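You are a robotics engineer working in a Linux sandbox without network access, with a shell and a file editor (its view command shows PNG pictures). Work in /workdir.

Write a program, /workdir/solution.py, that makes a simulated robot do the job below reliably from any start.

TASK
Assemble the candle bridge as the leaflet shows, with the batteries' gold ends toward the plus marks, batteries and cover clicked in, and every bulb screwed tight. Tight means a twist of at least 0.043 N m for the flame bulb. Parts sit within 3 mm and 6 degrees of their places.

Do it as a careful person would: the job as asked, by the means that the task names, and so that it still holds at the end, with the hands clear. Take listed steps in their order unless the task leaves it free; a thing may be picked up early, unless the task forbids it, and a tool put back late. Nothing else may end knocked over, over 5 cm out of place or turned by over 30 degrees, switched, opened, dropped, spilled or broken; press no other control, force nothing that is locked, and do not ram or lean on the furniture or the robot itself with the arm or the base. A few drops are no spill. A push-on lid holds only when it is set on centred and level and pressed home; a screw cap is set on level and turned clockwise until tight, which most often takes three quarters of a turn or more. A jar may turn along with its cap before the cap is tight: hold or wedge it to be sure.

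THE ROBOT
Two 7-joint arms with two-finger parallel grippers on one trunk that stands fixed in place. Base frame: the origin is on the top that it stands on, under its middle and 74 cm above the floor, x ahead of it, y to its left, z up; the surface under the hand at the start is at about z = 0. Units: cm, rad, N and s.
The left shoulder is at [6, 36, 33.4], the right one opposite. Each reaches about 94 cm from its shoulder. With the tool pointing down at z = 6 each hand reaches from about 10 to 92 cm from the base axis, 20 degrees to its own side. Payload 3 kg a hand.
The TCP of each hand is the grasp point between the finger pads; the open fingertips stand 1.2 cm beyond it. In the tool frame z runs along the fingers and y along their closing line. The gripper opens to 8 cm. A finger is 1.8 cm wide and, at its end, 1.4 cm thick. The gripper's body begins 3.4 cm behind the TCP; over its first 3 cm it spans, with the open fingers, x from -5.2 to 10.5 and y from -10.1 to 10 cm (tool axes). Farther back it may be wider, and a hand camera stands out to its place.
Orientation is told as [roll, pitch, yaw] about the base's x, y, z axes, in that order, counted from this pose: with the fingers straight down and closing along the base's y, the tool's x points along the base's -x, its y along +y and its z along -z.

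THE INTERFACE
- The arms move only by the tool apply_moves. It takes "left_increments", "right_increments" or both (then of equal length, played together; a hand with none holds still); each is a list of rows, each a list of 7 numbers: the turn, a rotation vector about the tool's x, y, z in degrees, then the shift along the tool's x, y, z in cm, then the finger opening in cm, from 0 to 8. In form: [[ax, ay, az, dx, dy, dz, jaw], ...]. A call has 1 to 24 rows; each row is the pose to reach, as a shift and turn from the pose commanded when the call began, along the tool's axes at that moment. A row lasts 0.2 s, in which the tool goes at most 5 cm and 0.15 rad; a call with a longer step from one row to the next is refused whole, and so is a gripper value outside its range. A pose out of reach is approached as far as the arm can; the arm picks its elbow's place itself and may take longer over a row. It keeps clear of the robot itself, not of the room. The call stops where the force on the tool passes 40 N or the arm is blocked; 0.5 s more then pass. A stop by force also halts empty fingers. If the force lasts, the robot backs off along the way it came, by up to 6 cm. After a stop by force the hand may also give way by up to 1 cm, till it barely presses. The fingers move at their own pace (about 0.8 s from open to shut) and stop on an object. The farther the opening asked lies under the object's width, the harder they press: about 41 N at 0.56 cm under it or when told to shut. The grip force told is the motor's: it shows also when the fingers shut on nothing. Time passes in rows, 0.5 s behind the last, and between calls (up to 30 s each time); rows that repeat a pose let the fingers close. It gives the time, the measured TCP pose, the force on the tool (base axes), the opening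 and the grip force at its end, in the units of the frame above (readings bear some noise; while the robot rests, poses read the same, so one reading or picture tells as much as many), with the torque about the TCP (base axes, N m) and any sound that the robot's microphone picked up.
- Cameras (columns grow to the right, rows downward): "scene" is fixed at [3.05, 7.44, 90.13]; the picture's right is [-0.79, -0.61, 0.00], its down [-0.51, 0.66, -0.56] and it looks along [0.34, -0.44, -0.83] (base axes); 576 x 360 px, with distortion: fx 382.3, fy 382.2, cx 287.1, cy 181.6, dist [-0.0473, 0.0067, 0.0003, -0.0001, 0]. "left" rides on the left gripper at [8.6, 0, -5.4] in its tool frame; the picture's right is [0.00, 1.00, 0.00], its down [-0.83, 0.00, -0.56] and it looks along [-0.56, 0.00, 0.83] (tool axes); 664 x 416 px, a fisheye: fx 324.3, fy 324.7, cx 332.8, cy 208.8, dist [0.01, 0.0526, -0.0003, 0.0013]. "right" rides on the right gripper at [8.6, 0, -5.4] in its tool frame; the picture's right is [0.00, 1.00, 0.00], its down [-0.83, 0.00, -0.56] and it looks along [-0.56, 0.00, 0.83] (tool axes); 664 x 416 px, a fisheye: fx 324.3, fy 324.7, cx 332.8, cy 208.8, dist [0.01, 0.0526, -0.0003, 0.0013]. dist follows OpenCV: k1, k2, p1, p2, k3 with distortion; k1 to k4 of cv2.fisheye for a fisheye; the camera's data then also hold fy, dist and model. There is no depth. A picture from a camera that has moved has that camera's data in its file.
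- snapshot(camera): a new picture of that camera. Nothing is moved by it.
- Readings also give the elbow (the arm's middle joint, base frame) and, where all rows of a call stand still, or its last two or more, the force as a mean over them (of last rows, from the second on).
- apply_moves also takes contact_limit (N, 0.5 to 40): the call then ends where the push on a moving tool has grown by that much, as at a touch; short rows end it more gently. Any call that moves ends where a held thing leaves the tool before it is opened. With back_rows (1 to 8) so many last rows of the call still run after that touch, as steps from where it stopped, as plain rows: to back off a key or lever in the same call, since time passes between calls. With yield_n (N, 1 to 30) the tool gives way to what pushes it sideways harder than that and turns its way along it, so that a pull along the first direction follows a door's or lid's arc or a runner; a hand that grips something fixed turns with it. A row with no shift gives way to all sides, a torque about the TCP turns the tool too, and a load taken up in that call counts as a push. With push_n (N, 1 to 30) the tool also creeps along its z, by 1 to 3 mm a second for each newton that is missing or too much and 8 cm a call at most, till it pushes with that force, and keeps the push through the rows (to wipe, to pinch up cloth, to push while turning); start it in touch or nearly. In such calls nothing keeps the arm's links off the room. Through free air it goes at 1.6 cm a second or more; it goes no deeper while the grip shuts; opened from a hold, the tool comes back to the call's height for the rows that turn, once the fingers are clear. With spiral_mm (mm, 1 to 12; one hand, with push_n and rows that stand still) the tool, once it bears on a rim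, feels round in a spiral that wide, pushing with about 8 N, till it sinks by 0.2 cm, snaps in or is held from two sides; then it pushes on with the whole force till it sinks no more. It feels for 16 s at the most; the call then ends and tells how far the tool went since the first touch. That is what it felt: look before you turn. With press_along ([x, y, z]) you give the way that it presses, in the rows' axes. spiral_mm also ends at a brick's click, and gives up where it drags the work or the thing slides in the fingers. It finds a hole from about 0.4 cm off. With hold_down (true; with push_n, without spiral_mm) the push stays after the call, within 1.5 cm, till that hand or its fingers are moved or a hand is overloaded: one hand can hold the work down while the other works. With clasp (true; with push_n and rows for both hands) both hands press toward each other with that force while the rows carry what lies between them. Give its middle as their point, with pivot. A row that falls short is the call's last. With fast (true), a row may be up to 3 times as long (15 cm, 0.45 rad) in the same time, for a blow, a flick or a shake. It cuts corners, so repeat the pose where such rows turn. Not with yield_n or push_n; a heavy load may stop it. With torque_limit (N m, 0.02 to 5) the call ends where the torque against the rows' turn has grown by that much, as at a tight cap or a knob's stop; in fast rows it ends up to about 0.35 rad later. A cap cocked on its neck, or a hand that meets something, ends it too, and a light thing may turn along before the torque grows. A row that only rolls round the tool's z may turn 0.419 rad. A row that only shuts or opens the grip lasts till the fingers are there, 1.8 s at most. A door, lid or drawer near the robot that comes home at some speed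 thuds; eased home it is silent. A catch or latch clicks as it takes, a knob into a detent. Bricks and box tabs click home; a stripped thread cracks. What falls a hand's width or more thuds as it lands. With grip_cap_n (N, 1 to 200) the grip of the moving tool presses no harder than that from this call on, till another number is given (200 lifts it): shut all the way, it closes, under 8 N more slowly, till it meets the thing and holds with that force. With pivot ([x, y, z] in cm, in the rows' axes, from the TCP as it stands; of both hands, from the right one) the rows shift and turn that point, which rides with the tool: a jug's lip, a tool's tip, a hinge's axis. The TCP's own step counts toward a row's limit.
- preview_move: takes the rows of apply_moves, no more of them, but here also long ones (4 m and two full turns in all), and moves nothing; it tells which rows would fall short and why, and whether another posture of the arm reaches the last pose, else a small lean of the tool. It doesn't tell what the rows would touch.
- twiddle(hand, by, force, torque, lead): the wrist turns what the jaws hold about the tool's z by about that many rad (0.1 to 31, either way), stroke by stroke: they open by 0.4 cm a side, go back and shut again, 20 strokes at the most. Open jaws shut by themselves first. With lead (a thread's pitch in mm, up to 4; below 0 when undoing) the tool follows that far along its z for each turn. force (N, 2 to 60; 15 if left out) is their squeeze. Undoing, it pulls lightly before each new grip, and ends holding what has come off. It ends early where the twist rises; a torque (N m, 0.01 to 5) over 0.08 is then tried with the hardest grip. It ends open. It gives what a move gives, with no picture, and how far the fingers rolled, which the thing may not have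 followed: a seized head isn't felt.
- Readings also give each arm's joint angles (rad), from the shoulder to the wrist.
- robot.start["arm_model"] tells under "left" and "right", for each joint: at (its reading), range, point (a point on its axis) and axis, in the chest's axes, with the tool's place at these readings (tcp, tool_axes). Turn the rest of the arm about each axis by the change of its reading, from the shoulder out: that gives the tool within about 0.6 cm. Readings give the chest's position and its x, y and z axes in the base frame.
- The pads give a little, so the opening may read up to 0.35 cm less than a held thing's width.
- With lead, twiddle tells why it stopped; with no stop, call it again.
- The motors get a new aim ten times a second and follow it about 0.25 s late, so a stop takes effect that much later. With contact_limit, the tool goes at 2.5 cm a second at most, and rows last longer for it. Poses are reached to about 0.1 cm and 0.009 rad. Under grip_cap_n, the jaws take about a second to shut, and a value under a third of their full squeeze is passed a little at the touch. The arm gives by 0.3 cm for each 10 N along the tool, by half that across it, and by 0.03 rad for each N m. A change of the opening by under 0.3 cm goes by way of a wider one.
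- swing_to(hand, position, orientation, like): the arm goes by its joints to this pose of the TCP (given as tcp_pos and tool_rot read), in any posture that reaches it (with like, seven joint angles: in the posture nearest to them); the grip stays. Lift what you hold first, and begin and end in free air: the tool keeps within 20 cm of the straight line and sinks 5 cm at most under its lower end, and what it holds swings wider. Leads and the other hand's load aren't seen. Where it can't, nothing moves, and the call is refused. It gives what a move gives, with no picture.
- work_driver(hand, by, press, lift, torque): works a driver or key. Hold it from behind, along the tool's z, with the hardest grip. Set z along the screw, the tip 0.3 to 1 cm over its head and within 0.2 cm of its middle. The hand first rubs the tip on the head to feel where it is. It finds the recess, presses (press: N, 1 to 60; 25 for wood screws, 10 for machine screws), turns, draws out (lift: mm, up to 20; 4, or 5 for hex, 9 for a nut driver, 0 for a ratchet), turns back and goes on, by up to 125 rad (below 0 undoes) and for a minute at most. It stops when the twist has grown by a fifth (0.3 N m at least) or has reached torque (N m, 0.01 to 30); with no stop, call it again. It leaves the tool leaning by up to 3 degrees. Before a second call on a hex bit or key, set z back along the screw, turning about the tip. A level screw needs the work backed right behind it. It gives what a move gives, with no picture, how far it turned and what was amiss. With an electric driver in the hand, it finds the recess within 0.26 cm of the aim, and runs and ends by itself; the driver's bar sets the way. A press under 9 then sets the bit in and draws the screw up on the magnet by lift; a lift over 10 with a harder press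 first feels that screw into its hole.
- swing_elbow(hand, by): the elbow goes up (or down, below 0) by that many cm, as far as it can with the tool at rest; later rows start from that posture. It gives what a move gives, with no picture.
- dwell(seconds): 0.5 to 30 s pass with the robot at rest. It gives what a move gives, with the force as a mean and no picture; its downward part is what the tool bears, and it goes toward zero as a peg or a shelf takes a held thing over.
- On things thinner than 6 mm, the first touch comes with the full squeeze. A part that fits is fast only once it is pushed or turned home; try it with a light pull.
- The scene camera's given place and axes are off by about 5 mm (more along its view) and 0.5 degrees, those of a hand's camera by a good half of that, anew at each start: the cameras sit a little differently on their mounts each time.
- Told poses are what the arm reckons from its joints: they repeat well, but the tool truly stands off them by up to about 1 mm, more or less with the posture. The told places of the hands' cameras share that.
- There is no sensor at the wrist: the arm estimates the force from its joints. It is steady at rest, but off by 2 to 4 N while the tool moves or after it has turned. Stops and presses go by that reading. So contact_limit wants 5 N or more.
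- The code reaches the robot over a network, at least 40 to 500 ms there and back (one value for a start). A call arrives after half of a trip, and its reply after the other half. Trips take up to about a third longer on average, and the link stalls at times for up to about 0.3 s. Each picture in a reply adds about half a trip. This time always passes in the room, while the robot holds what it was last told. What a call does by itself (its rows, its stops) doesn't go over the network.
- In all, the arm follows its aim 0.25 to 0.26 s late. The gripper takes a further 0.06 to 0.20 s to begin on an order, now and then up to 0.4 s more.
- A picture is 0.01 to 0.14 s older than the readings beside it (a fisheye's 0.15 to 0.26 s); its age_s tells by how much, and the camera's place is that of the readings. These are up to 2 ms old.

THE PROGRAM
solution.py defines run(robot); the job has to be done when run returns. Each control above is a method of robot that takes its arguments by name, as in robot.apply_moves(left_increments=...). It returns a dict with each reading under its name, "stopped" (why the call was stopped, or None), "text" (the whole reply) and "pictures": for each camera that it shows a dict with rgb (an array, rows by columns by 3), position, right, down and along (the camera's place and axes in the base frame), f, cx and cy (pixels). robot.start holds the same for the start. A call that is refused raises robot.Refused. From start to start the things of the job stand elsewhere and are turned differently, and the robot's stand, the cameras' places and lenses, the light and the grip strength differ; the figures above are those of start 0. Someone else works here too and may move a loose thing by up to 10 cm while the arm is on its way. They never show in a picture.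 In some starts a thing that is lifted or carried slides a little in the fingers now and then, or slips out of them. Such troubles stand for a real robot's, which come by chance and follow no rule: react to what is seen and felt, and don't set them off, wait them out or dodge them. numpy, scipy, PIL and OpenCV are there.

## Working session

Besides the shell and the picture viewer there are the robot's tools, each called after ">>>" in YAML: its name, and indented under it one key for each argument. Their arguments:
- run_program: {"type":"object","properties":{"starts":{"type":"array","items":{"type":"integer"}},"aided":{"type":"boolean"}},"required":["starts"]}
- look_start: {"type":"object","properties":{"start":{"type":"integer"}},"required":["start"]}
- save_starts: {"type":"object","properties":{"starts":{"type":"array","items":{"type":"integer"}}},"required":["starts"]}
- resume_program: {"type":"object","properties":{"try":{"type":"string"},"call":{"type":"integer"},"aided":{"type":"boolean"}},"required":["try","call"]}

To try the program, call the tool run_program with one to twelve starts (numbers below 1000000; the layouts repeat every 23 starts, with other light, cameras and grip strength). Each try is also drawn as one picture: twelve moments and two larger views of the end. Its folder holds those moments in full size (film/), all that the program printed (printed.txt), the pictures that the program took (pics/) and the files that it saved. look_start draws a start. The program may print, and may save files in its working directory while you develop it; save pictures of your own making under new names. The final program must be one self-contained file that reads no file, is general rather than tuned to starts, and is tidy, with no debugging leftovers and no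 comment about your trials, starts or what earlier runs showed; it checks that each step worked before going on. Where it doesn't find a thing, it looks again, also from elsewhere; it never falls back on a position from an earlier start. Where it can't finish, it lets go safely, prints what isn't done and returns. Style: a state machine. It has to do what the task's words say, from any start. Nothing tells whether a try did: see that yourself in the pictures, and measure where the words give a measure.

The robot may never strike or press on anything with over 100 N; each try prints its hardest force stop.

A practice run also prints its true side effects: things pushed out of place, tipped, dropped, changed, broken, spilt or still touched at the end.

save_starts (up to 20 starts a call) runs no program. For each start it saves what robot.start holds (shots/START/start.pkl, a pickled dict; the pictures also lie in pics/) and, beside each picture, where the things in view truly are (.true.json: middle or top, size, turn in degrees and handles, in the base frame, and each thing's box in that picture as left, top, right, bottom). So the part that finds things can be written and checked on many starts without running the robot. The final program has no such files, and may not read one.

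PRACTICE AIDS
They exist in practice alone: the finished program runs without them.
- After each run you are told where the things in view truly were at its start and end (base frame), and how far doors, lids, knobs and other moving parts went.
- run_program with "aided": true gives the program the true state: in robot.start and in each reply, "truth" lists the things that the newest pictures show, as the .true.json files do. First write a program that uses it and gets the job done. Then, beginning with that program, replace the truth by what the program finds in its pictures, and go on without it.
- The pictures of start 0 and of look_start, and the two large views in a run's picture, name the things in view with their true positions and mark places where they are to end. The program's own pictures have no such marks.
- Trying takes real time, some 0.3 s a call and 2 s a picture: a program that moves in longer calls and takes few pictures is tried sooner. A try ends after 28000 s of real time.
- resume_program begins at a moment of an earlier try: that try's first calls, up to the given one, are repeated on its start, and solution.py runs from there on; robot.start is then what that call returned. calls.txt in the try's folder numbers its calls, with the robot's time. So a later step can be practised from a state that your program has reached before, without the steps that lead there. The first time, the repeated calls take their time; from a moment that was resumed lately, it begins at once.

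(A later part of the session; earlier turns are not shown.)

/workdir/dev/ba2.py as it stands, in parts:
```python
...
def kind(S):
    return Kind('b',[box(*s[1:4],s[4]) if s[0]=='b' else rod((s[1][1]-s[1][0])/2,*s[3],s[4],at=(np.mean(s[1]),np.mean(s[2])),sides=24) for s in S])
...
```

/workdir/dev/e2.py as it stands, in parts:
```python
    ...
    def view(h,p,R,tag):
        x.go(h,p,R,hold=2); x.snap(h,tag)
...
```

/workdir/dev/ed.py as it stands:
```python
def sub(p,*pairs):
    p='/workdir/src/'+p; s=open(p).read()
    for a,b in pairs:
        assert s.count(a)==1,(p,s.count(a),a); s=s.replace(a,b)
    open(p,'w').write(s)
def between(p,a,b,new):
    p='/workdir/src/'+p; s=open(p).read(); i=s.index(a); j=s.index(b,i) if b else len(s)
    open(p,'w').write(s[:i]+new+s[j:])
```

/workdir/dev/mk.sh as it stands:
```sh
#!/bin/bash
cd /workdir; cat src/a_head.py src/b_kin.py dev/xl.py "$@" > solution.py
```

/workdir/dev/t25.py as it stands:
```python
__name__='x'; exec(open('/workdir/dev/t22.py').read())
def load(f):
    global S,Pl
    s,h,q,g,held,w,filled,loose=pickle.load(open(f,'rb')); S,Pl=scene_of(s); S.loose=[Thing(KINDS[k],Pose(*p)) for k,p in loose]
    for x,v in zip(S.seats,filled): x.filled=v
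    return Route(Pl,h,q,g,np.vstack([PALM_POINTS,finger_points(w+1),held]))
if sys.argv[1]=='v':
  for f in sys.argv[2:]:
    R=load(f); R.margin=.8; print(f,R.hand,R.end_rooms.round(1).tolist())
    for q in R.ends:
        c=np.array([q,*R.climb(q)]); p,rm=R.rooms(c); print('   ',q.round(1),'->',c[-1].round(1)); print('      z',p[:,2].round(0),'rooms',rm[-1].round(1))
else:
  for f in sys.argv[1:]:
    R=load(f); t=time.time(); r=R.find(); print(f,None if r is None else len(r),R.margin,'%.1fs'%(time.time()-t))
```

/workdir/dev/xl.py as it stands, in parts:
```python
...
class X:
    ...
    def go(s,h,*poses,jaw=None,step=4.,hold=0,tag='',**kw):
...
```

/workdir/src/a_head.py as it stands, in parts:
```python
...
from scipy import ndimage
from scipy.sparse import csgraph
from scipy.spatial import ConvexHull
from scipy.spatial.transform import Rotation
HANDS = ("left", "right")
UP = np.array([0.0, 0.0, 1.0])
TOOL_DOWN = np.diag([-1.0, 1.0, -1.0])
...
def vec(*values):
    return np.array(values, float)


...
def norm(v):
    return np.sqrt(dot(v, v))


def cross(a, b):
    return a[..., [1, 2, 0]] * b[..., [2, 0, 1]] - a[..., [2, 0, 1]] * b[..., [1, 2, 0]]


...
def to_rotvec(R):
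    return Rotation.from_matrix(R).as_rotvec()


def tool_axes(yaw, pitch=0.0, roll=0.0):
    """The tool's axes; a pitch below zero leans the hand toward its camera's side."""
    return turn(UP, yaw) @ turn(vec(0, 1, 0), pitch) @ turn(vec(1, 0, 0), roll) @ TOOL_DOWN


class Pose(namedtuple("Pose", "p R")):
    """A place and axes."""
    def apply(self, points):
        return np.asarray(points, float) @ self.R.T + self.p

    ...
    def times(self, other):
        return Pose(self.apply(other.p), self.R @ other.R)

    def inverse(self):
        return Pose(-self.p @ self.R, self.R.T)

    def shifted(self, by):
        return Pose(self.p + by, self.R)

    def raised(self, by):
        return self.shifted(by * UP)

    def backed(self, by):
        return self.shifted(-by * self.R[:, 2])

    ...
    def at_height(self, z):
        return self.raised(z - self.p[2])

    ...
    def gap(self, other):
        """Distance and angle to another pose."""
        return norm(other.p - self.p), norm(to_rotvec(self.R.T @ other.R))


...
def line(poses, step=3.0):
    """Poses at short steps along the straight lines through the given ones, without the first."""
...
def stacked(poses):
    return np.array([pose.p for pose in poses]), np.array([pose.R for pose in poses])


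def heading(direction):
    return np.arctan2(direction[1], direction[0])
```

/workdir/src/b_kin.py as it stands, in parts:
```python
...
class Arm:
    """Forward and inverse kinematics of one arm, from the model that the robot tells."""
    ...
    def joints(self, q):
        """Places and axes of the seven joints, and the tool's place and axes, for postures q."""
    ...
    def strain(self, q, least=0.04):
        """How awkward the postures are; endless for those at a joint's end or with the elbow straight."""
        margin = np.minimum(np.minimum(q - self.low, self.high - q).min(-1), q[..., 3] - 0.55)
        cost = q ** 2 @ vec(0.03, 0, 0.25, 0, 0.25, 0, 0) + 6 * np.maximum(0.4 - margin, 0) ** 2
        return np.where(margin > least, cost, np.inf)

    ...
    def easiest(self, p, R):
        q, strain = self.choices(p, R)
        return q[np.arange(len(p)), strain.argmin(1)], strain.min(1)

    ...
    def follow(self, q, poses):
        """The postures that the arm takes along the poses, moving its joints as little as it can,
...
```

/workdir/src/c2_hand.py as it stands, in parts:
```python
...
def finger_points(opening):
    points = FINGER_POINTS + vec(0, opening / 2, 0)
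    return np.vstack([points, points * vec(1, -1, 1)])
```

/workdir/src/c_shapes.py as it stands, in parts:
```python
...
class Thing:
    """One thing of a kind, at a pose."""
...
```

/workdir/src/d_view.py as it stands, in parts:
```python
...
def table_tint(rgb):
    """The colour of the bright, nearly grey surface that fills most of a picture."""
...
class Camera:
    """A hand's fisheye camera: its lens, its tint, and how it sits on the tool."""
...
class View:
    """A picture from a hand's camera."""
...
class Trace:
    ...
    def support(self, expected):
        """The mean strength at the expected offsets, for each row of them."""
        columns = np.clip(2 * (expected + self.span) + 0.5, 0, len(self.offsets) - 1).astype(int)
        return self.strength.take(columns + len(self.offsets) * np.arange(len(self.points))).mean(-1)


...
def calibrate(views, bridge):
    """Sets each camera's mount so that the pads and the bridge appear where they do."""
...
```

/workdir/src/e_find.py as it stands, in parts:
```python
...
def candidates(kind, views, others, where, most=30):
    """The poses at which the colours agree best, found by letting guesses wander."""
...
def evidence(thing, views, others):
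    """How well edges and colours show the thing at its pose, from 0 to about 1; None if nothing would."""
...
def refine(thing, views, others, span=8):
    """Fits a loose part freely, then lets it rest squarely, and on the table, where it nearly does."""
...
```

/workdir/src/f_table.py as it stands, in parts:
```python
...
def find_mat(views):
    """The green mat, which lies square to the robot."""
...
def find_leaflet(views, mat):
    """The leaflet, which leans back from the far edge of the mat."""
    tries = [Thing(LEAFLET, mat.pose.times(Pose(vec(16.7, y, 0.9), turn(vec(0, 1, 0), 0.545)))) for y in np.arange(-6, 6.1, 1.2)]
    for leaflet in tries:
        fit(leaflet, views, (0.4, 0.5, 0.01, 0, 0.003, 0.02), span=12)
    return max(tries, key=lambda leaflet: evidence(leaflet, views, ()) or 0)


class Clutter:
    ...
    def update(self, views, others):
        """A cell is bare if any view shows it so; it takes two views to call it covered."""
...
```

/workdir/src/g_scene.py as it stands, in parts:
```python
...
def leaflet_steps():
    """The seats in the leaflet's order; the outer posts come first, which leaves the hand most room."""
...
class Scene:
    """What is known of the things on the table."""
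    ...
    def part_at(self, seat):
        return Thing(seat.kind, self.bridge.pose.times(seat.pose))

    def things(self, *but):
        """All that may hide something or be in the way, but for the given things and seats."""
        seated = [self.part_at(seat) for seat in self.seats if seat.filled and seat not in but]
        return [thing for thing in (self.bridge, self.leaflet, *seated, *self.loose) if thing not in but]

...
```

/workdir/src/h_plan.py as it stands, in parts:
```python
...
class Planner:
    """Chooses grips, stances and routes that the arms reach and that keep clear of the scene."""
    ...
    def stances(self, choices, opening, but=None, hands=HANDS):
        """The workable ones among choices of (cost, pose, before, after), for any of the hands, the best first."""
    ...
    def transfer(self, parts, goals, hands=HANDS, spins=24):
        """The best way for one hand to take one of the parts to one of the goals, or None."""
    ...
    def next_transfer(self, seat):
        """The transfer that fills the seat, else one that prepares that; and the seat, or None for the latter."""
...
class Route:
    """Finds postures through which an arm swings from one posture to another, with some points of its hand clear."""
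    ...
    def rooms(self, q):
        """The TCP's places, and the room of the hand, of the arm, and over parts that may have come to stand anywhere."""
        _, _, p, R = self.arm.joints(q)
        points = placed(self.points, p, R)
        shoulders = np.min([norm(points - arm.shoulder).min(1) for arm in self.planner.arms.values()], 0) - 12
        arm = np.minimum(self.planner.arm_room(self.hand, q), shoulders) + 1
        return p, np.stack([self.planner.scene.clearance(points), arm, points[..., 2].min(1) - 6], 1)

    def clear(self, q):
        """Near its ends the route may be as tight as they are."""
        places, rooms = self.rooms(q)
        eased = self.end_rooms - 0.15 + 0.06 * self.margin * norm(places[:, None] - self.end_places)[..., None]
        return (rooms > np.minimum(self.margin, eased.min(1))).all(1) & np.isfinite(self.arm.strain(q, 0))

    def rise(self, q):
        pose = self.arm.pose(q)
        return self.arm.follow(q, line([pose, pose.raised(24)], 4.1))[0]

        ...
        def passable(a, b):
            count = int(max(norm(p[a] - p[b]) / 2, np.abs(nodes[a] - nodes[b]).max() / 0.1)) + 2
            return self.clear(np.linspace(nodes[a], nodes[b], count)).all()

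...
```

```bash
cd /workdir && export OMP_NUM_THREADS=1 OPENBLAS_NUM_THREADS=1; python3 dev/t25.py v /tmp/fail12_1.pkl /tmp/fail13_7.pkl /tmp/fail18_3.pkl /tmp/fail22_1.pkl /tmp/fail5_1.pkl /tmp/fail8_1.pkl /tmp/fail17_7.pkl
```

```text
/tmp/fail12_1.pkl right [[1.6, 3.0, -4.0], [0.2, 3.0, -0.7]]
    [-0.3  0.1 -0.3  2.9  0.5  0.1 -1. ] -> [-0.1 -0.6 -0.2  2.7  0.2  0.6 -0.8]
      z [ 5.  9. 13. 15. 17. 20. 23. 26. 30. 32. 33. 33. 34. 34. 33. 34. 34. 33. 33. 33. 33. 34. 34. 33. 33.] rooms [ 2.   3.  20.4]
    [-0.3  0.3  1.4  2.8  2.3 -0.3 -3.1] -> [ 0.2 -0.6  0.4  2.8  1.7  0.1 -2.8]
      z [ 9. 12. 13. 16. 19. 21. 22. 25. 26. 29. 31. 34. 33. 34. 33. 33. 34. 33. 33. 33. 33. 33. 33. 33. 33.] rooms [ 2.   3.  21.6]
/tmp/fail13_7.pkl right [[1.9, 3.0, -4.4], [0.2, 3.0, -1.1]]
    [ 1.4  1.1 -1.3  3.   1.4  1.2 -2.6] -> [ 1.7  1.3 -1.6  2.4 -0.2  1.1 -3.1]
      z [ 5.  9. 11. 14. 17. 19. 20. 23. 25. 28. 31. 33. 33. 34. 33. 34. 33. 33. 33. 34. 34. 33. 33. 33. 33.] rooms [ 2.   1.6 17.8]
    [-0.1  0.2  0.9  2.8 -0.5  0.3 -3.5] -> [ 0.2 -0.6  0.3  2.8  0.1  0.5 -3.1]
      z [ 8. 10. 11. 12. 14. 15. 17. 20. 22. 23. 25. 29. 31. 33. 33. 33. 34. 33. 34. 34. 34. 33. 33. 33. 34.] rooms [ 2.   3.  20.6]
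/tmp/fail18_3.pkl right [[1.2, 3.0, -0.9], [2.0, 3.0, 0.2]]
    [-1.7  0.2  0.9  2.9  2.3 -0.2 -1.5] -> [-1.1 -0.5  0.8  2.7  1.8 -0.2 -1.1]
      z [ 6.  7.  7. 10. 12. 15. 18. 20. 22. 25. 28. 31. 33. 34. 32. 33. 34. 34. 33. 33. 34. 34. 33. 33. 33.] rooms [ 2.   3.  21.8]
    [-1.1  0.4 -0.   2.3  0.   0.5  1.5] -> [-1.1 -0.6  0.1  2.8 -0.1  0.5  1.6]
      z [ 7. 10. 13. 15. 17. 21. 24. 26. 30. 33. 33. 33. 33. 34. 33. 34. 34. 34. 33. 33. 34. 33. 34. 34. 34.] rooms [ 2.   3.  24.8]
/tmp/fail22_1.pkl right [[1.2, 3.0, -0.8], [1.1, 3.0, -1.1]]
    [-0.4  0.4  1.1  2.7  2.1 -0.4 -1.5] -> [-0.6 -0.5  1.   2.9  1.  -0.4 -1.6]
      z [ 6.  8. 11. 12. 15. 17. 19. 21. 24. 27. 30. 34. 33. 34. 33. 33. 34. 34. 34. 33. 33. 34. 33. 34. 33.] rooms [ 2.   3.  20.2]
    [-0.8  0.1 -0.4  2.9 -2.8 -0.1 -0.7] -> [-0.7 -0.5 -0.4  2.7 -1.7 -0.1 -0.8]
      z [ 6.  8.  9. 12. 16. 19. 21. 24. 27. 29. 32. 33. 34. 33. 34. 33. 33. 34. 33. 33. 33. 33. 34. 33. 33.] rooms [ 2.   3.  22.9]
/tmp/fail5_1.pkl right [[1.0, 3.0, -4.0], [0.6, 3.0, -1.9]]
    [ 0.8  0.4 -0.6  2.7  0.2 -0.1  0.9] -> [ 0.7 -0.6 -0.8  2.9 -0.4 -0.1  0.2]
      z [ 4.  8. 10. 12. 13. 15. 18. 22. 25. 28. 30. 33. 34. 34. 33. 34. 34. 33. 33. 33. 34. 33. 34. 34. 34.] rooms [ 2.   3.  22.4]
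    [ 0.4  0.2 -1.   2.9 -2.2 -0.2 -1.5] -> [-0.1 -0.5 -0.6  2.7 -1.9 -0.1 -0.8]
      z [ 6.  8.  9. 11. 12. 12. 13. 13. 14. 16. 16. 17. 20. 23. 26. 29. 32. 33. 34. 33. 34. 34. 34. 34.] rooms [ 2.   3.  23.1]
/tmp/fail8_1.pkl left [[2.0, 3.0, -4.0], [0.6, 2.9, -1.8]]
    [ 1.   1.3  0.6  0.8 -0.8  1.4 -0.3] -> [ 1.   0.5 -0.1  1.6 -0.1  2.4 -0.3]
      z [ 4.  6.  8. 11. 12. 14. 17. 22. 25. 29. 32. 34. 33. 34. 32. 32. 33. 34. 34. 34. 34. 34. 34. 33. 33.] rooms [ 2.   3.  23.3]
    [ 1.3  0.6  0.1  2.  -0.1  0.6 -0.3] -> [ 1.1 -0.4  0.1  2.5 -0.2  1.1 -0.3]
      z [ 6.  7.  8. 11. 14. 18. 21. 23. 26. 30. 33. 33. 33. 33. 33. 33. 33. 34. 33. 34. 33. 33. 33. 32. 33.] rooms [ 2.   3.  24.8]
/tmp/fail17_7.pkl right [[0.9, 3.0, -4.0], [0.3, 3.0, -1.0]]
    [-0.7  0.2 -0.6  2.8 -2.4 -0.2  0.4] -> [-0.6 -0.4 -0.3  2.6 -2.  -0.3  0.3]
      z [ 5.  7. 10. 12. 15. 17. 19. 22. 24. 27. 31. 34. 34. 34. 33. 33. 33. 33. 33. 34. 34. 33. 33. 33. 33.] rooms [ 2.   3.  21.9]
    [-1.   0.2  1.4  2.9 -0.8  0.3 -3.5] -> [-1.4  1.3  1.8  2.8 -0.7  0.5 -2.6]
      z [ 8.  9. 10. 14. 15. 17. 21. 23. 25. 28. 32. 33. 33. 33. 34. 33. 33. 33. 33. 33. 33. 33. 34. 33.] rooms [ 2.   3.  20.6]
```

```bash
cd /workdir && export OMP_NUM_THREADS=1 OPENBLAS_NUM_THREADS=1; python3 - <<'E'
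import sys; sys.path.insert(0,'dev')
from ed import *
between('h_plan.py','    def rise(self, q):',None, '''    def passable(self, a, b):
        distance = norm(self.arm.pose(a).p - self.arm.pose(b).p)
        way = np.linspace(a, b, int(max(distance / 2, np.abs(a - b).max() / 0.1)) + 2)
        return self.clear(way[1::4]).all() and self.clear(way).all()

    def rise(self, q):
        """Steps straight up."""
        pose = self.arm.pose(q)
        return self.arm.follow(q, line([pose, pose.at_height(max(30, pose.p[2]))], 4.0))[0]

    def climb(self, q):
        """Short steps by the joints toward the open space ahead of the shoulder."""
        chain = []
        for _ in range(20):
            steps = self.random.normal(size=(120, 7)) * self.random.uniform(0.02, 0.2, (120, 1))
            places = self.arm.joints(q + steps)[2]
            offsets = places - self.arm.shoulder
            cost = (np.abs(offsets[:, 2]) + 0.4 * np.abs(norm(offsets[:, :2]) - 42) + 0.1 * np.abs(offsets[:, 1])
                    + 3 * self.arm.strain(q + steps) + 2 * norm(q + steps - self.ends.mean(0))
                    + 3 * np.maximum(norm(places - self.arm.pose(q).p) - 4, 0))
            for step in steps[cost.argsort()[:24:2]]:
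                if self.clear(q + np.outer((0.33, 0.67, 1), step)).all():
                    q = q + step
                    chain.append(q)
                    break
        return chain

    def cut_short(self, q, chain):
        """The chain of postures after q without those that can be left out; None if it is barred."""
        for number in reversed(range(len(chain))):
            if self.passable(q, chain[number]):
                rest = self.cut_short(chain[number], chain[number + 1:]) if number + 1 < len(chain) else []
                return None if rest is None else [chain[number], *rest]

    def find(self):
        start, goal = self.ends
        for self.margin, ascent in itertools.product((1.8, 1.2, 0.8, 0.5), (self.rise, self.climb)):
            route = self.cut_short(start, [*ascent(start), *ascent(goal)[::-1], goal])
            if route:
                return route
''')
sub('a_head.py',("from scipy.sparse import csgraph\n",""))
E
python3 dev/t25.py /tmp/fail*.pkl
```

```text
/tmp/fail12_1.pkl 5 1.8 1.1s
/tmp/fail13_7.pkl None 0.5 3.0s
/tmp/fail17_7.pkl 5 0.8 3.7s
/tmp/fail18_3.pkl 4 1.8 1.4s
/tmp/fail22_1.pkl 5 1.8 1.6s
/tmp/fail22_5.pkl 6 1.8 1.3s
/tmp/fail5_1.pkl 3 1.2 2.4s
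/tmp/fail6_4.pkl 3 1.8 0.8s
/tmp/fail8_1.pkl 4 1.8 0.6s
```

```bash
cd /workdir && export OMP_NUM_THREADS=1 OPENBLAS_NUM_THREADS=1; cat > dev/t26.py <<'E'
__name__='x'; import sys; f=sys.argv[1]; sys.argv=['','v']; exec(open('/workdir/dev/t25.py').read())
R=load(f); R.margin=.5; a,b=R.ends; ch=[a,*R.climb(a),*R.climb(b)[::-1],b]
for x,y in zip(ch,ch[1:]):
    if not R.passable(x,y):
        w=np.linspace(x,y,12); p,r=R.rooms(w); print(x,y); print(np.hstack([p,r]).round(1))
E
python3 dev/t26.py /tmp/fail13_7.pkl
```

```text
Traceback (most recent call last):
  File "/workdir/dev/t26.py", line 2, in <module>
    R=load(f); R.margin=.5; a,b=R.ends; ch=[a,*R.climb(a),*R.climb(b)[::-1],b]
  File "<string>", line 4, in load
_pickle.UnpicklingError: invalid load key, '\x0a'.
```

```bash
cd /workdir && export OMP_NUM_THREADS=1 OPENBLAS_NUM_THREADS=1; sed -i 's/f=sys.argv\[1\]/FF=sys.argv[1]/; s/R=load(f)/R=load(FF)/' dev/t26.py; python3 dev/t26.py /tmp/fail13_7.pkl
```

```text
[ 1.653  1.315 -1.723  2.586  0.1    0.816 -3.092] [ 0.384 -0.307  0.238  2.37  -0.191  1.253 -2.808]
[[ 45.9 -52.3  33.4   2.    2.7  19.1]
 [ 44.2 -53.6  24.6   2.    3.   10.8]
 [ 41.9 -52.4  16.9   2.    3.    3.7]
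 [ 39.8 -49.1  10.9   1.6   3.   -1.4]
 [ 38.3 -44.3   7.    0.6   3.   -4.2]
 [ 37.8 -38.5   5.5  -0.2   3.   -5.5]
 [ 38.2 -32.6   6.3  -0.4   3.   -4.7]
 [ 39.3 -27.1   9.3   1.4   3.   -1.6]
 [ 40.6 -22.6  14.1   2.    3.    3.2]
 [ 41.7 -19.1  20.1   2.    3.    9.4]
 [ 42.1 -16.7  26.7   2.    3.   16.3]
 [ 41.6 -15.   33.4   2.    3.   23.3]]
```

```bash
cd /workdir && export OMP_NUM_THREADS=1 OPENBLAS_NUM_THREADS=1; python3 - <<'E'
import sys; sys.path.insert(0,'dev')
from ed import *
sub('h_plan.py',('''            route = self.cut_short(start, [*ascent(start), *ascent(goal)[::-1], goal])
''','''            up, down = [start, *ascent(start)], [goal, *ascent(goal)]
            route = self.cut_short(start, [*up[1:], self.rise((up[-1] + down[-1]) / 2)[-1], *down[::-1]])
'''))
E
python3 dev/t25.py /tmp/fail*.pkl; rm /tmp/fail*.pkl
(python3 dev/t22.py 0 1 2 3 4 5 6 7 8 9 10 11 > /tmp/p1.txt &  python3 dev/t22.py 12 13 14 15 16 17 18 19 20 21 22 > /tmp/p2.txt &) ; sleep 1
```

```text
/tmp/fail12_1.pkl 5 1.8 1.0s
/tmp/fail13_7.pkl 4 1.8 0.8s
/tmp/fail17_7.pkl 5 0.8 3.6s
/tmp/fail18_3.pkl 4 1.8 1.1s
/tmp/fail22_1.pkl 5 1.8 1.4s
/tmp/fail22_5.pkl 6 1.8 1.3s
/tmp/fail5_1.pkl 3 1.2 2.1s
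/tmp/fail6_4.pkl 3 1.8 0.8s
/tmp/fail8_1.pkl 4 1.8 0.6s
```

```bash
cd /workdir && cat > src/i_hand.py <<'E'


# ---------------------------------------------------------------- the robot

class Trouble(Exception):
    """A step did not go as it should."""


class Link:
    """Passes calls on to the robot; keeps its newest readings and what its microphone has heard."""

    def __init__(self, robot):
        self.robot, self.readings, self.heard = robot, dict(robot.start), ""

    def call(self, control, **arguments):
        try:
            reply = getattr(self.robot, control)(**arguments)
        except self.robot.Refused as refusal:
            raise Trouble(f"{control} was refused: {refusal}") from None
        self.readings.update(reply)
        self.heard += "".join(row for row in reply["text"].splitlines() if row.startswith("heard"))
        return reply


class Hand:
    """One arm with its gripper and camera."""

    def __init__(self, link, name):
        self.link, self.name, self.jaw = link, name, 8.0
        start = link.readings
        self.arm = Arm(start["arm_model"][name], Pose(vec(*start["chest position"]), np.array(start["chest axes"]).T))
        self.camera = Camera(start["pictures"][name], self.pose)

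    def reading(self, key):
        return np.array(self.link.readings[f"{self.name}_{key}"], float)

    @property
    def pose(self):
        return Pose(self.reading("tcp_pos"), Rotation.from_euler("xyz", self.reading("tool_rot")).as_matrix() @ TOOL_DOWN)

    @property
    def q(self):
        return self.reading("joint angles")

    @property
    def opening(self):
        return float(self.reading("opening"))

    def play(self, poses, **options):
        """Plays the poses as rows; tells whether a touch ended them."""
        for first in range(0, len(poses), 24):
            steps = [self.pose.inverse().times(pose) for pose in poses[first:first + 24]]
            rows = [[*np.degrees(to_rotvec(step.R)).tolist(), *step.p.tolist(), self.jaw] for step in steps]
            reply = self.link.call("apply_moves", **{f"{self.name}_increments": rows}, **options)
            if "as was asked" in (reply["stopped"] or ""):
                return True
            if reply["stopped"] or "out of reach" in reply["text"]:
                raise Trouble(reply["stopped"] or "a pose is out of reach")
        return False

    def move(self, *poses, step=2.5):
        self.play(line([self.pose, *poses], step))

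    def feel(self, pose, force, step=0.5):
        """Goes toward the pose till it meets something; tells by how much it fell short."""
        self.play(line([self.pose, pose], step), contact_limit=force)
        return self.pose.gap(pose)[0]

    def set_jaw(self, opening, **options):
        self.jaw = min(float(opening), 8.0)
        self.play([self.pose] * 2, **options)

    def swing(self, q, pose=None):
        """Goes by the joints to a posture, in hops that stay near their straight lines."""
        start = self.q
        for count in range(1, 9):
            way = self.arm.joints(np.linspace(start, q, 12 * count).reshape(count, 12, 7))[2]
            if (norm(way - np.linspace(way[:, 0], way[:, -1], 12, axis=1)).max() < 9
                    and (way[:, [0, -1], 2].min(1) - way[..., 2].min(1)).max() < 3):
                break
        for hop, posture in enumerate(np.linspace(start, q, count + 1)[1:], 1):
            goal = pose if pose and hop == count else self.arm.pose(posture)
            angles = Rotation.from_matrix(goal.R @ TOOL_DOWN).as_euler("xyz")
            reply = self.link.call("swing_to", hand=self.name, position=goal.p.tolist(), orientation=angles.tolist(),
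                                   like=posture.tolist())
            if reply["stopped"]:
                raise Trouble(reply["stopped"])

    def look(self):
        self.link.call("dwell", seconds=0.5)
        rgb = self.link.call("snapshot", camera=self.name)["pictures"][self.name]["rgb"]
        return View(rgb, self.camera, self.pose, self.opening)

    def twist(self):
        """One stroke of turning a bulb clockwise; tells how far the fingers rolled, and whether it was tight."""
        reply = self.link.call("twiddle", hand=self.name, by=STROKE, force=SQUEEZE[BULB], torque=TIGHT, lead=PITCH)
        self.jaw = self.opening
        tight = "torque asked for" in (reply["stopped"] or "")
        return reply["fingers rolled"], tight
E
cat > src/j_job.py <<'E'


# ---------------------------------------------------------------- the job

SQUEEZE = {BATTERY: 25, COVER: 25, RING: 20, SLEEVE: 20, BULB: 15}
TIGHT, PITCH = 0.06, 1.5
SEEN = 0.2
PARKING = {"left": Pose(vec(21, 75, 42), tool_axes(1.0)), "right": Pose(vec(21, -75, 42), tool_axes(-1.0))}
# Where else to try a part that sits up on the rim of its seat: along the camera's view and across it.
SECOND_TRIES = [(0, 0), (0, 0), (0.2, 0), (-0.2, 0), (0, 0.2), (0, -0.2)]
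MOST_SURVEYS, MOST_TROUBLES = 8, 30

State = enum.Enum("State", "SURVEY CHOOSE LOOK PICK CARRY ALIGN INSERT RELEASE CHECK PRESS SCREW RECOVER FINISH END")


def survey_poses(middle, number):
    """Hands and poses from which the cameras see the workplace; they differ from one survey to the next."""
    shift = vec(np.sin(2.4 * number), np.cos(2.4 * number)) * (3, 7) * (number > 0)
    for x, z, pitch, offsets in ((55, 40, 0.3, (40, 14, -14, -40)), (33, 42, 0.58, (-38, -13, 13, 38))):
        for offset in offsets:
            place = vec(x, middle + offset) + shift
            name = "left" if place[1] > (-12 if offset == max(offsets) else 0) else "right"
            yield name, Pose(vec(*place, z), tool_axes(np.clip(heading(place - BASES[name]), -0.7, 0.7), pitch))


def near(place, radius):
    return lambda places: norm((places - place)[..., :2]) < radius


class Job:
    """The state machine: each state is a method that does one step and names the next state."""

    def __init__(self, robot):
        self.link = Link(robot)
        self.hands = {name: Hand(self.link, name) for name in HANDS}
        self.hand = self.hands["left"]
        self.middle = np.mean([hand.pose.p[1] for hand in self.hands.values()])
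        self.scene = self.planner = None
        self.seat = self.transfer = self.stance = None
        self.held = None      # the part in the fingers, in the tool's frame
        self.goal = None      # where it is to be let go, in the frame of self.support
        self.surveys = self.troubles = self.misses = 0

    def run(self):
        state = State.SURVEY
        while state is not State.END:
            try:
                state = self.step(state)
            except Trouble as trouble:
                print(f"{state.name.lower()}: {trouble}")
                self.troubles += 1
                state = State.RECOVER if self.troubles < MOST_TROUBLES else State.FINISH

    def step(self, state):
        return getattr(self, state.name.lower())()

    # ------------------------------------------------------------ moving

    def use(self, name):
        """Takes a hand into work, with the other one out of its way."""
        for other in HANDS:
            if other != name:
                self.park(other)
        self.hand = self.hands[name]

    def park(self, name):
        self.hand = self.hands[name]
        if self.hand.pose.gap(PARKING[name])[0] > 2:
            self.travel(PARKING[name])

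    def travel(self, pose, q=None):
        hand = self.hand
        if q is None:
            (q,), (strain,) = hand.arm.easiest(*stacked([pose]))
            if strain == np.inf:
                raise Trouble("no posture reaches that pose")
        points = [PALM_POINTS, finger_points(hand.opening)]
        if self.held:
            points.append(self.held.pose.apply(self.held.kind.corners))
        route = Route(self.planner, hand.name, hand.q, q, np.vstack(points)).find() if self.planner else [q]
        if not route:
            raise Trouble("no clear route")
        for posture in route[:-1]:
            hand.swing(posture)
        hand.swing(q, pose)

    def farthest(self, q, start, ends):
        """The first of the ends that the arm reaches straight from the start, and its posture there."""
        for end in ends:
            posture = self.planner.along(self.hand.name, q, start, end)
            if posture is not None:
                return end, posture
        return ends[-1], None

    def approach(self, stance, outposts):
        """Travels to the first of the outposts from which the hand can go straight on to the stance."""
        self.use(stance.hand)
        self.stance = stance
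        self.travel(*self.farthest(stance.q, stance.pose, [*outposts, stance.before]))

    def withdraw(self, height):
        """Rises by that much, or as far as there is room."""
        pose = self.hand.pose
        ends = [pose.raised(share * height) for share in (1, 0.8, 0.6, 0.4)]
        self.hand.move(self.farthest(self.hand.q, pose, [*ends, pose.backed(4), pose.raised(2)])[0])

    # ------------------------------------------------------------ seeing

    def hiding(self, *but):
        """What may hide a thing from the working hand's camera."""
        held = [Thing(self.held.kind, self.hand.pose.times(self.held.pose))] if self.held else []
        return [*self.scene.things(*but), *held]

    def shows(self, views, thing, *but):
        return (evidence(thing, views, self.hiding(thing, *but)) or 0) > SEEN

    def locate_bridge(self, views):
        """Fits the bridge anew; if it isn't about where it was, it is looked for round about."""
        bridge = self.scene.bridge
        for attempt in range(4):
            if attempt == 1:
                found = candidates(BRIDGE, views, [self.scene.leaflet], near(bridge.pose.p, 16), 3)
            if attempt and not found:
                break
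            guess = found.pop(0) if attempt else Thing(BRIDGE, bridge.pose)
            before, bridge.pose = bridge.pose, guess.pose
            fit(bridge, views, (0.3, 0.3, 0.08, 0, 0, 0.015), self.hiding(bridge), span=10)
            if self.shows(views, bridge):
                return
            bridge.pose = before
        self.scene.stale = True
        raise Trouble("the bridge is not to be seen at its place")

    def locate(self, part, views):
        """Fits a loose part anew; if it isn't about where it was, it is looked for round about."""
        others, place = self.hiding(part), part.pose.p
        if refine(part, views, others) and self.shows(views[-1:], part):
            return True
        for found in find(part.kind, 1, views[-1:], others, near(place, 14), SEEN):
            part.pose = found.pose
            return True
        self.scene.loose.remove(part)
        self.scene.stale = True
        return False

    def locate_held(self, view):
        """Fits the part in the fingers, which may have slid down or swung about their closing line."""
        if abs(self.hand.opening - self.transfer.grip.width) > 0.5:
            raise Trouble(f"the {self.held.kind.name} has left the fingers")
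        from_tool = View(view.rgb, view.camera, Pose(np.zeros(3), np.eye(3)), view.opening)
        down = np.abs(view.tool.R[2])
        fit(self.held, [from_tool], (0.04 + 0.25 * down[0], 0.03, 0.04 + 0.25 * down[2], 0, 0.02, 0), span=10)

    # ------------------------------------------------------------ the states

    def survey(self):
        """Looks over the whole workplace and takes stock."""
        if self.surveys == MOST_SURVEYS:
            return State.FINISH
        views, working = [], self.hand
        for name, pose in sorted(survey_poses(self.middle, self.surveys), key=lambda entry: entry[0] != working.name):
            with contextlib.suppress(Trouble):
                self.use(name)
                self.travel(pose)
                views.append(self.hand.look())
                self.hand.camera.tints.append(table_tint(views[-1].rgb))
        self.surveys += 1
        if self.scene:
            self.locate_bridge(views)
        else:
            bridges = candidates(BRIDGE, views, [], lambda places: np.abs(places[:, 0] - 32) < 40) if views else []
            if not bridges:
                return State.SURVEY
            calibrate(views, bridges[0])
            mat = find_mat(views)
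            self.scene = Scene(bridges[0], mat, find_leaflet(views, mat))
            self.planner = Planner(self.scene, {name: hand.arm for name, hand in self.hands.items()})
        self.scene.take_stock(views, self.held)
        return State.CHOOSE

    def choose(self):
        """Takes up the leaflet's next step, and plans how a part gets there."""
        self.stance = None
        self.seat = next((seat for seat in self.scene.seats if not seat.done), None)
        if not self.seat:
            return State.FINISH
        if self.scene.stale:
            return State.SURVEY
        if self.held:
            return State.CARRY
        if self.seat.filled:
            return State.CHECK
        self.transfer = self.planner.next_transfer(self.seat)
        if not self.transfer:
            print(f"no way to the {self.seat.name} yet")
            self.planner.shunned.clear()
            return State.SURVEY
        return State.LOOK

    def look(self):
        """Comes up to the part and measures it from close by."""
        part, grip, pick = self.transfer.part, self.transfer.grip, self.transfer.pick
        self.approach(pick, [pick.pose.backed(by) for by in (13, 10, 7)])
        self.hand.jaw, planned, views = grip.opening, part.pose, []
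        for by in (7, 4):
            views.append(self.hand.look())
            if not self.locate(part, views):
                return State.CHOOSE
            tool = pick.pose.shifted(part.pose.p - planned.p)
            tool = tool.carried(part.pose.p, turned(part.kind, planned, part.pose))
            self.stance = self.planner.stances([(0, tool, tool.backed(4), tool.raised(2))], grip.opening, part, [pick.hand])
            distance, angle = pick.pose.gap(tool)
            if distance > 1.5 or angle > 0.3 or not self.stance:
                return State.CHOOSE
            self.stance, = self.stance
            self.hand.move(tool.backed(by))
        return State.PICK

    def pick(self):
        """Closes the fingers on the part and lifts it."""
        hand, part, grip = self.hand, self.transfer.part, self.transfer.grip
        if hand.feel(self.stance.pose, 10) > 0.3:
            raise Trouble(f"the hand met something on its way to the {part.kind.name}")
        hand.set_jaw(0, grip_cap_n=SQUEEZE[part.kind])
        if abs(hand.opening - grip.width) > 0.4:
            raise Trouble(f"the fingers closed to {hand.opening:.1f} cm at the {part.kind.name}")
        self.scene.loose.remove(part)
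        self.held = Thing(part.kind, grip.pose.inverse())
        self.withdraw(6)
        self.locate_held(hand.look())
        return State.CARRY

    def carry(self):
        """Brings the part over its place, in a stance that suits how it lies in the fingers."""
        self.use(self.transfer.pick.hand)
        self.stance = None
        stance, self.support = self.planner.placing(self.transfer, self.held)
        self.goal = self.support.pose.inverse().times(stance.pose.times(self.held.pose))
        self.approach(stance, [stance.before.raised(by) for by in (5, 3)])
        self.misses = 0
        return State.ALIGN

    def aim(self):
        """The tool's pose at which the part is to be let go."""
        return self.support.pose.times(self.goal).times(self.held.pose.inverse())

    def align(self):
        """Measures the part in the fingers and the bridge, from higher up and from just over the place."""
        views, hover = [], norm(self.stance.before.p - self.stance.pose.p)
        for _ in range(2):
            views.append(self.hand.look())
            self.locate_held(views[-1])
            if self.support is self.scene.bridge:
                self.locate_bridge(views)
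            distance, angle = self.aim().gap(self.stance.pose)
            if distance > 1.0 or angle > 0.12:
                return State.CARRY
            aside = self.aim().R[:, 1]
            along, across = SECOND_TRIES[self.misses]
            self.hand.move(self.aim().raised(hover).shifted(along * cross(aside, UP) + across * aside))
        return State.INSERT

    def insert(self):
        """Lowers the part by feel; if it sits up on a rim, it is tried again a little aside."""
        hand, start = self.hand, self.hand.pose
        end = start.at_height(self.aim().p[2])
        depth = start.p[2] - end.p[2]
        gentle = start.raised(-min(depth, 1.6))
        if hand.feel(gentle, 6, 0.2) < 0.15 and depth > 1.6:
            hand.feel(end, 8)
        if hand.pose.p[2] - end.p[2] < max(0.5 * (depth - 1), 0.2):
            return State.SCREW if self.held.kind is BULB and self.turns_in_place() else State.RELEASE
        hand.move(start)
        self.misses += 1
        if self.misses == len(SECOND_TRIES):
            raise Trouble(f"the {self.held.kind.name} does not go onto its place")
        return State.ALIGN

    def turns_in_place(self):
        """Whether the hand holds the bulb along its axis and has room for a stroke."""
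        pose = self.hand.pose
        return (self.support is self.scene.bridge and pose.R[2, 2] < -0.998 and norm(self.held.pose.p[:2]) < 0.15
                and self.planner.along(self.hand.name, self.hand.q, pose, pose.rolled(STROKE)) is not None)

    def release(self):
        """Lets go and rises; a part that was only set aside is measured where it lies."""
        part, self.held = Thing(self.held.kind, self.hand.pose.times(self.held.pose)), None
        self.hand.set_jaw(self.hand.opening + GAP)
        if self.support is self.scene.bridge:
            self.seat.filled = True
            self.withdraw(max(7, self.seat.entry + 1))
            return State.CHECK
        part.set_aside = self.transfer.part.set_aside + 1
        self.scene.loose.append(part)
        self.withdraw(8)
        self.locate(part, [self.hand.look()])
        return State.CHOOSE

    def check(self):
        """Looks whether the part sits on its seat, and what is left to do to it."""
        seat = self.seat
        if norm(self.hand.pose.p - self.scene.part_at(seat).pose.p) > 16:
            self.approach(self.planner.viewing(seat), [])
        views = [self.hand.look()]
        self.locate_bridge(views)
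        part, seated = self.scene.part_at(seat), self.scene.part_at(seat).pose
        fit(part, views, (0.1, 0.1, 0.4, 0.03, 0.03, 0.03), self.hiding(seat), span=16)
        offset, askew = part.pose.p - seated.p, norm(to_rotvec(turned(seat.kind, seated, part.pose)))
        if self.shows(views, part, seat) and norm(offset[:2]) < 0.4 and askew < 0.2:
            if seat.kind in (BATTERY, COVER) and not seat.fast and offset[2] < 1.2:
                return State.PRESS
            if seat.kind is BULB and not seat.fast and offset[2] < 0.9:
                self.bulb_height = offset[2]
                return State.SCREW
            if offset[2] < 0.3 and askew < 0.1:
                seat.done = True
                print(f"done: {seat.name}")
                return State.CHOOSE
        print(f"the {seat.name} is not on its seat")
        seat.filled = seat.fast = False
        self.scene.loose.append(part)
        self.locate(part, views)
        return State.CHOOSE

    def press(self):
        """Presses a battery or the cover home with shut fingers."""
        stance = self.planner.pressing(self.seat)
        self.approach(stance, [stance.before.raised(3)])
        hand = self.hand
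        hand.set_jaw(0)
        self.locate_bridge([hand.look()])
        self.link.heard = ""
        hand.move(stance.before)
        hand.feel(stance.pose.raised(-0.4), 16, 0.2)
        self.seat.fast = hand.pose.p[2] - stance.pose.p[2] < 0.2
        hand.move(stance.before)
        hand.jaw = 6.0
        self.withdraw(5)
        if not self.seat.fast:
            raise Trouble(f"the {self.seat.name} did not click in")
        return State.CHECK

    def screw(self):
        """Turns the bulb in, stroke by stroke, till two strokes in a row meet the twist of a tight one."""
        if not self.held:
            stance = self.planner.screwing(self.seat, self.bulb_height)
            self.approach(stance, [stance.before.raised(3)])
            self.hand.set_jaw(3.2)
            self.hand.move(stance.before)
            self.hand.feel(stance.pose, 8)
        hand, axes, tight_strokes = self.hand, self.hand.pose.R, 0
        self.held, self.seat.filled = None, True
        for _ in range(24):
            rolled, tight = hand.twist()
            tight_strokes = tight_strokes + 1 if tight else 0
            if tight_strokes == 2:
                self.seat.fast = True
                break
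            hand.move(Pose(hand.pose.p, axes))
        self.withdraw(7)
        if not self.seat.fast:
            raise Trouble(f"the {self.seat.name} does not get tight")
        return State.CHECK

    def recover(self):
        """Gets the hand clear after a trouble, and keeps from the stance in which it came."""
        hand, stance, self.stance = self.hand, self.stance, None
        if not self.scene:
            return State.SURVEY
        if stance:
            self.planner.shunned.append(stance)
        self.link.call("dwell", seconds=0.5)
        if self.held and abs(self.hands[self.transfer.pick.hand].opening - self.transfer.grip.width) > 0.5:
            self.held, self.scene.stale = None, True
        if not self.held:
            hand.set_jaw(max(hand.opening + GAP, 3))
        if hand.pose.p[2] < 24:
            self.withdraw(8)
        return State.CHOOSE

    def finish(self):
        """Lets go of what is held, takes the hands away and tells what is not done."""
        for name in HANDS:
            with contextlib.suppress(Trouble):
                self.park(name)
        left = [seat.name for seat in (self.scene.seats if self.scene else leaflet_steps()) if not seat.done]
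        print("not done: " + ", ".join(left) if left else "the candle bridge is assembled")
        return State.END


def run(robot):
    Job(robot).run()
E
cat /tmp/p1.txt /tmp/p2.txt
```

```text
0 24s 8s [ 3 29  3  1]  |bat r r3.2(15/0) |cov r2.3(0/0) |dri r2.8(0/0P) r l r l |sle l r r2.6(30/60) l2.6(30/60) r3.3(15/75) |bul r2.3(29/30) r r r r
1 9s 4s [ 3 25  8]  |bat r r |cov r3.2(0/0p) |dri l r l r l |sle l l l r l2.1(45/45) |bul l l l l l
2 12s 6s [ 2 21 10  2  0  0  0  1]  |bat r l |cov l |dri l l r l r |sle r l r r2.2(45/45) l2.6(30/59) |bul r l r l r
3 15s 7s [ 2 24  9  1]  |bat l r2.0(0/0) |cov r4.7(0/0~p) |dri r l r r r3.4(29/30~) |sle l l l r l2.7(30/59) |bul l r l l l
4 17s 7s [ 4 31  6  1]  |bat l3.0(15/0) [bat r6.1(45/45p)] r |cov r3.4(0/0) |dri l l l2.2(15/15) [sle r0.9(14/14)] r2.5(30/30) [sle r0.7(14/14)] r |sle l l r l l |bul l l l l l
12 26s 18s [ 3 23  5  1  1  1]  |bat r2.2(15/0P) r4.5(15/0P) |cov r4.2(0/0P) |dri l l l l3.0(30/30)!route0!route1 r3.0(30/30) |sle l l l l l |bul l l l r r3.6(59/59)
13 18s 10s [ 3 23 10  4]  |bat l [bat l1.9(0/0)] l |cov r6.1(17/0~) |dri r l r l3.5(29/30~) [sle r1.2(1/15)] r |sle l l r r l2.2(30/60) |bul l l r l r
14 12s 4s [ 3 27  6]  |bat [bat r1.0(15/15)] r NONE |cov l2.4(0/0) |dri l l l l r |sle l r r l2.4(30/59) r2.8(30/59) |bul l l r l r
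15 20s 6s [ 6 23  7  1  1]  |bat l r |cov l |dri r r r r l2.3(30/29) |sle l l l l [sle r2.4(30/30)] r2.7(30/59) |bul l r r l r
```

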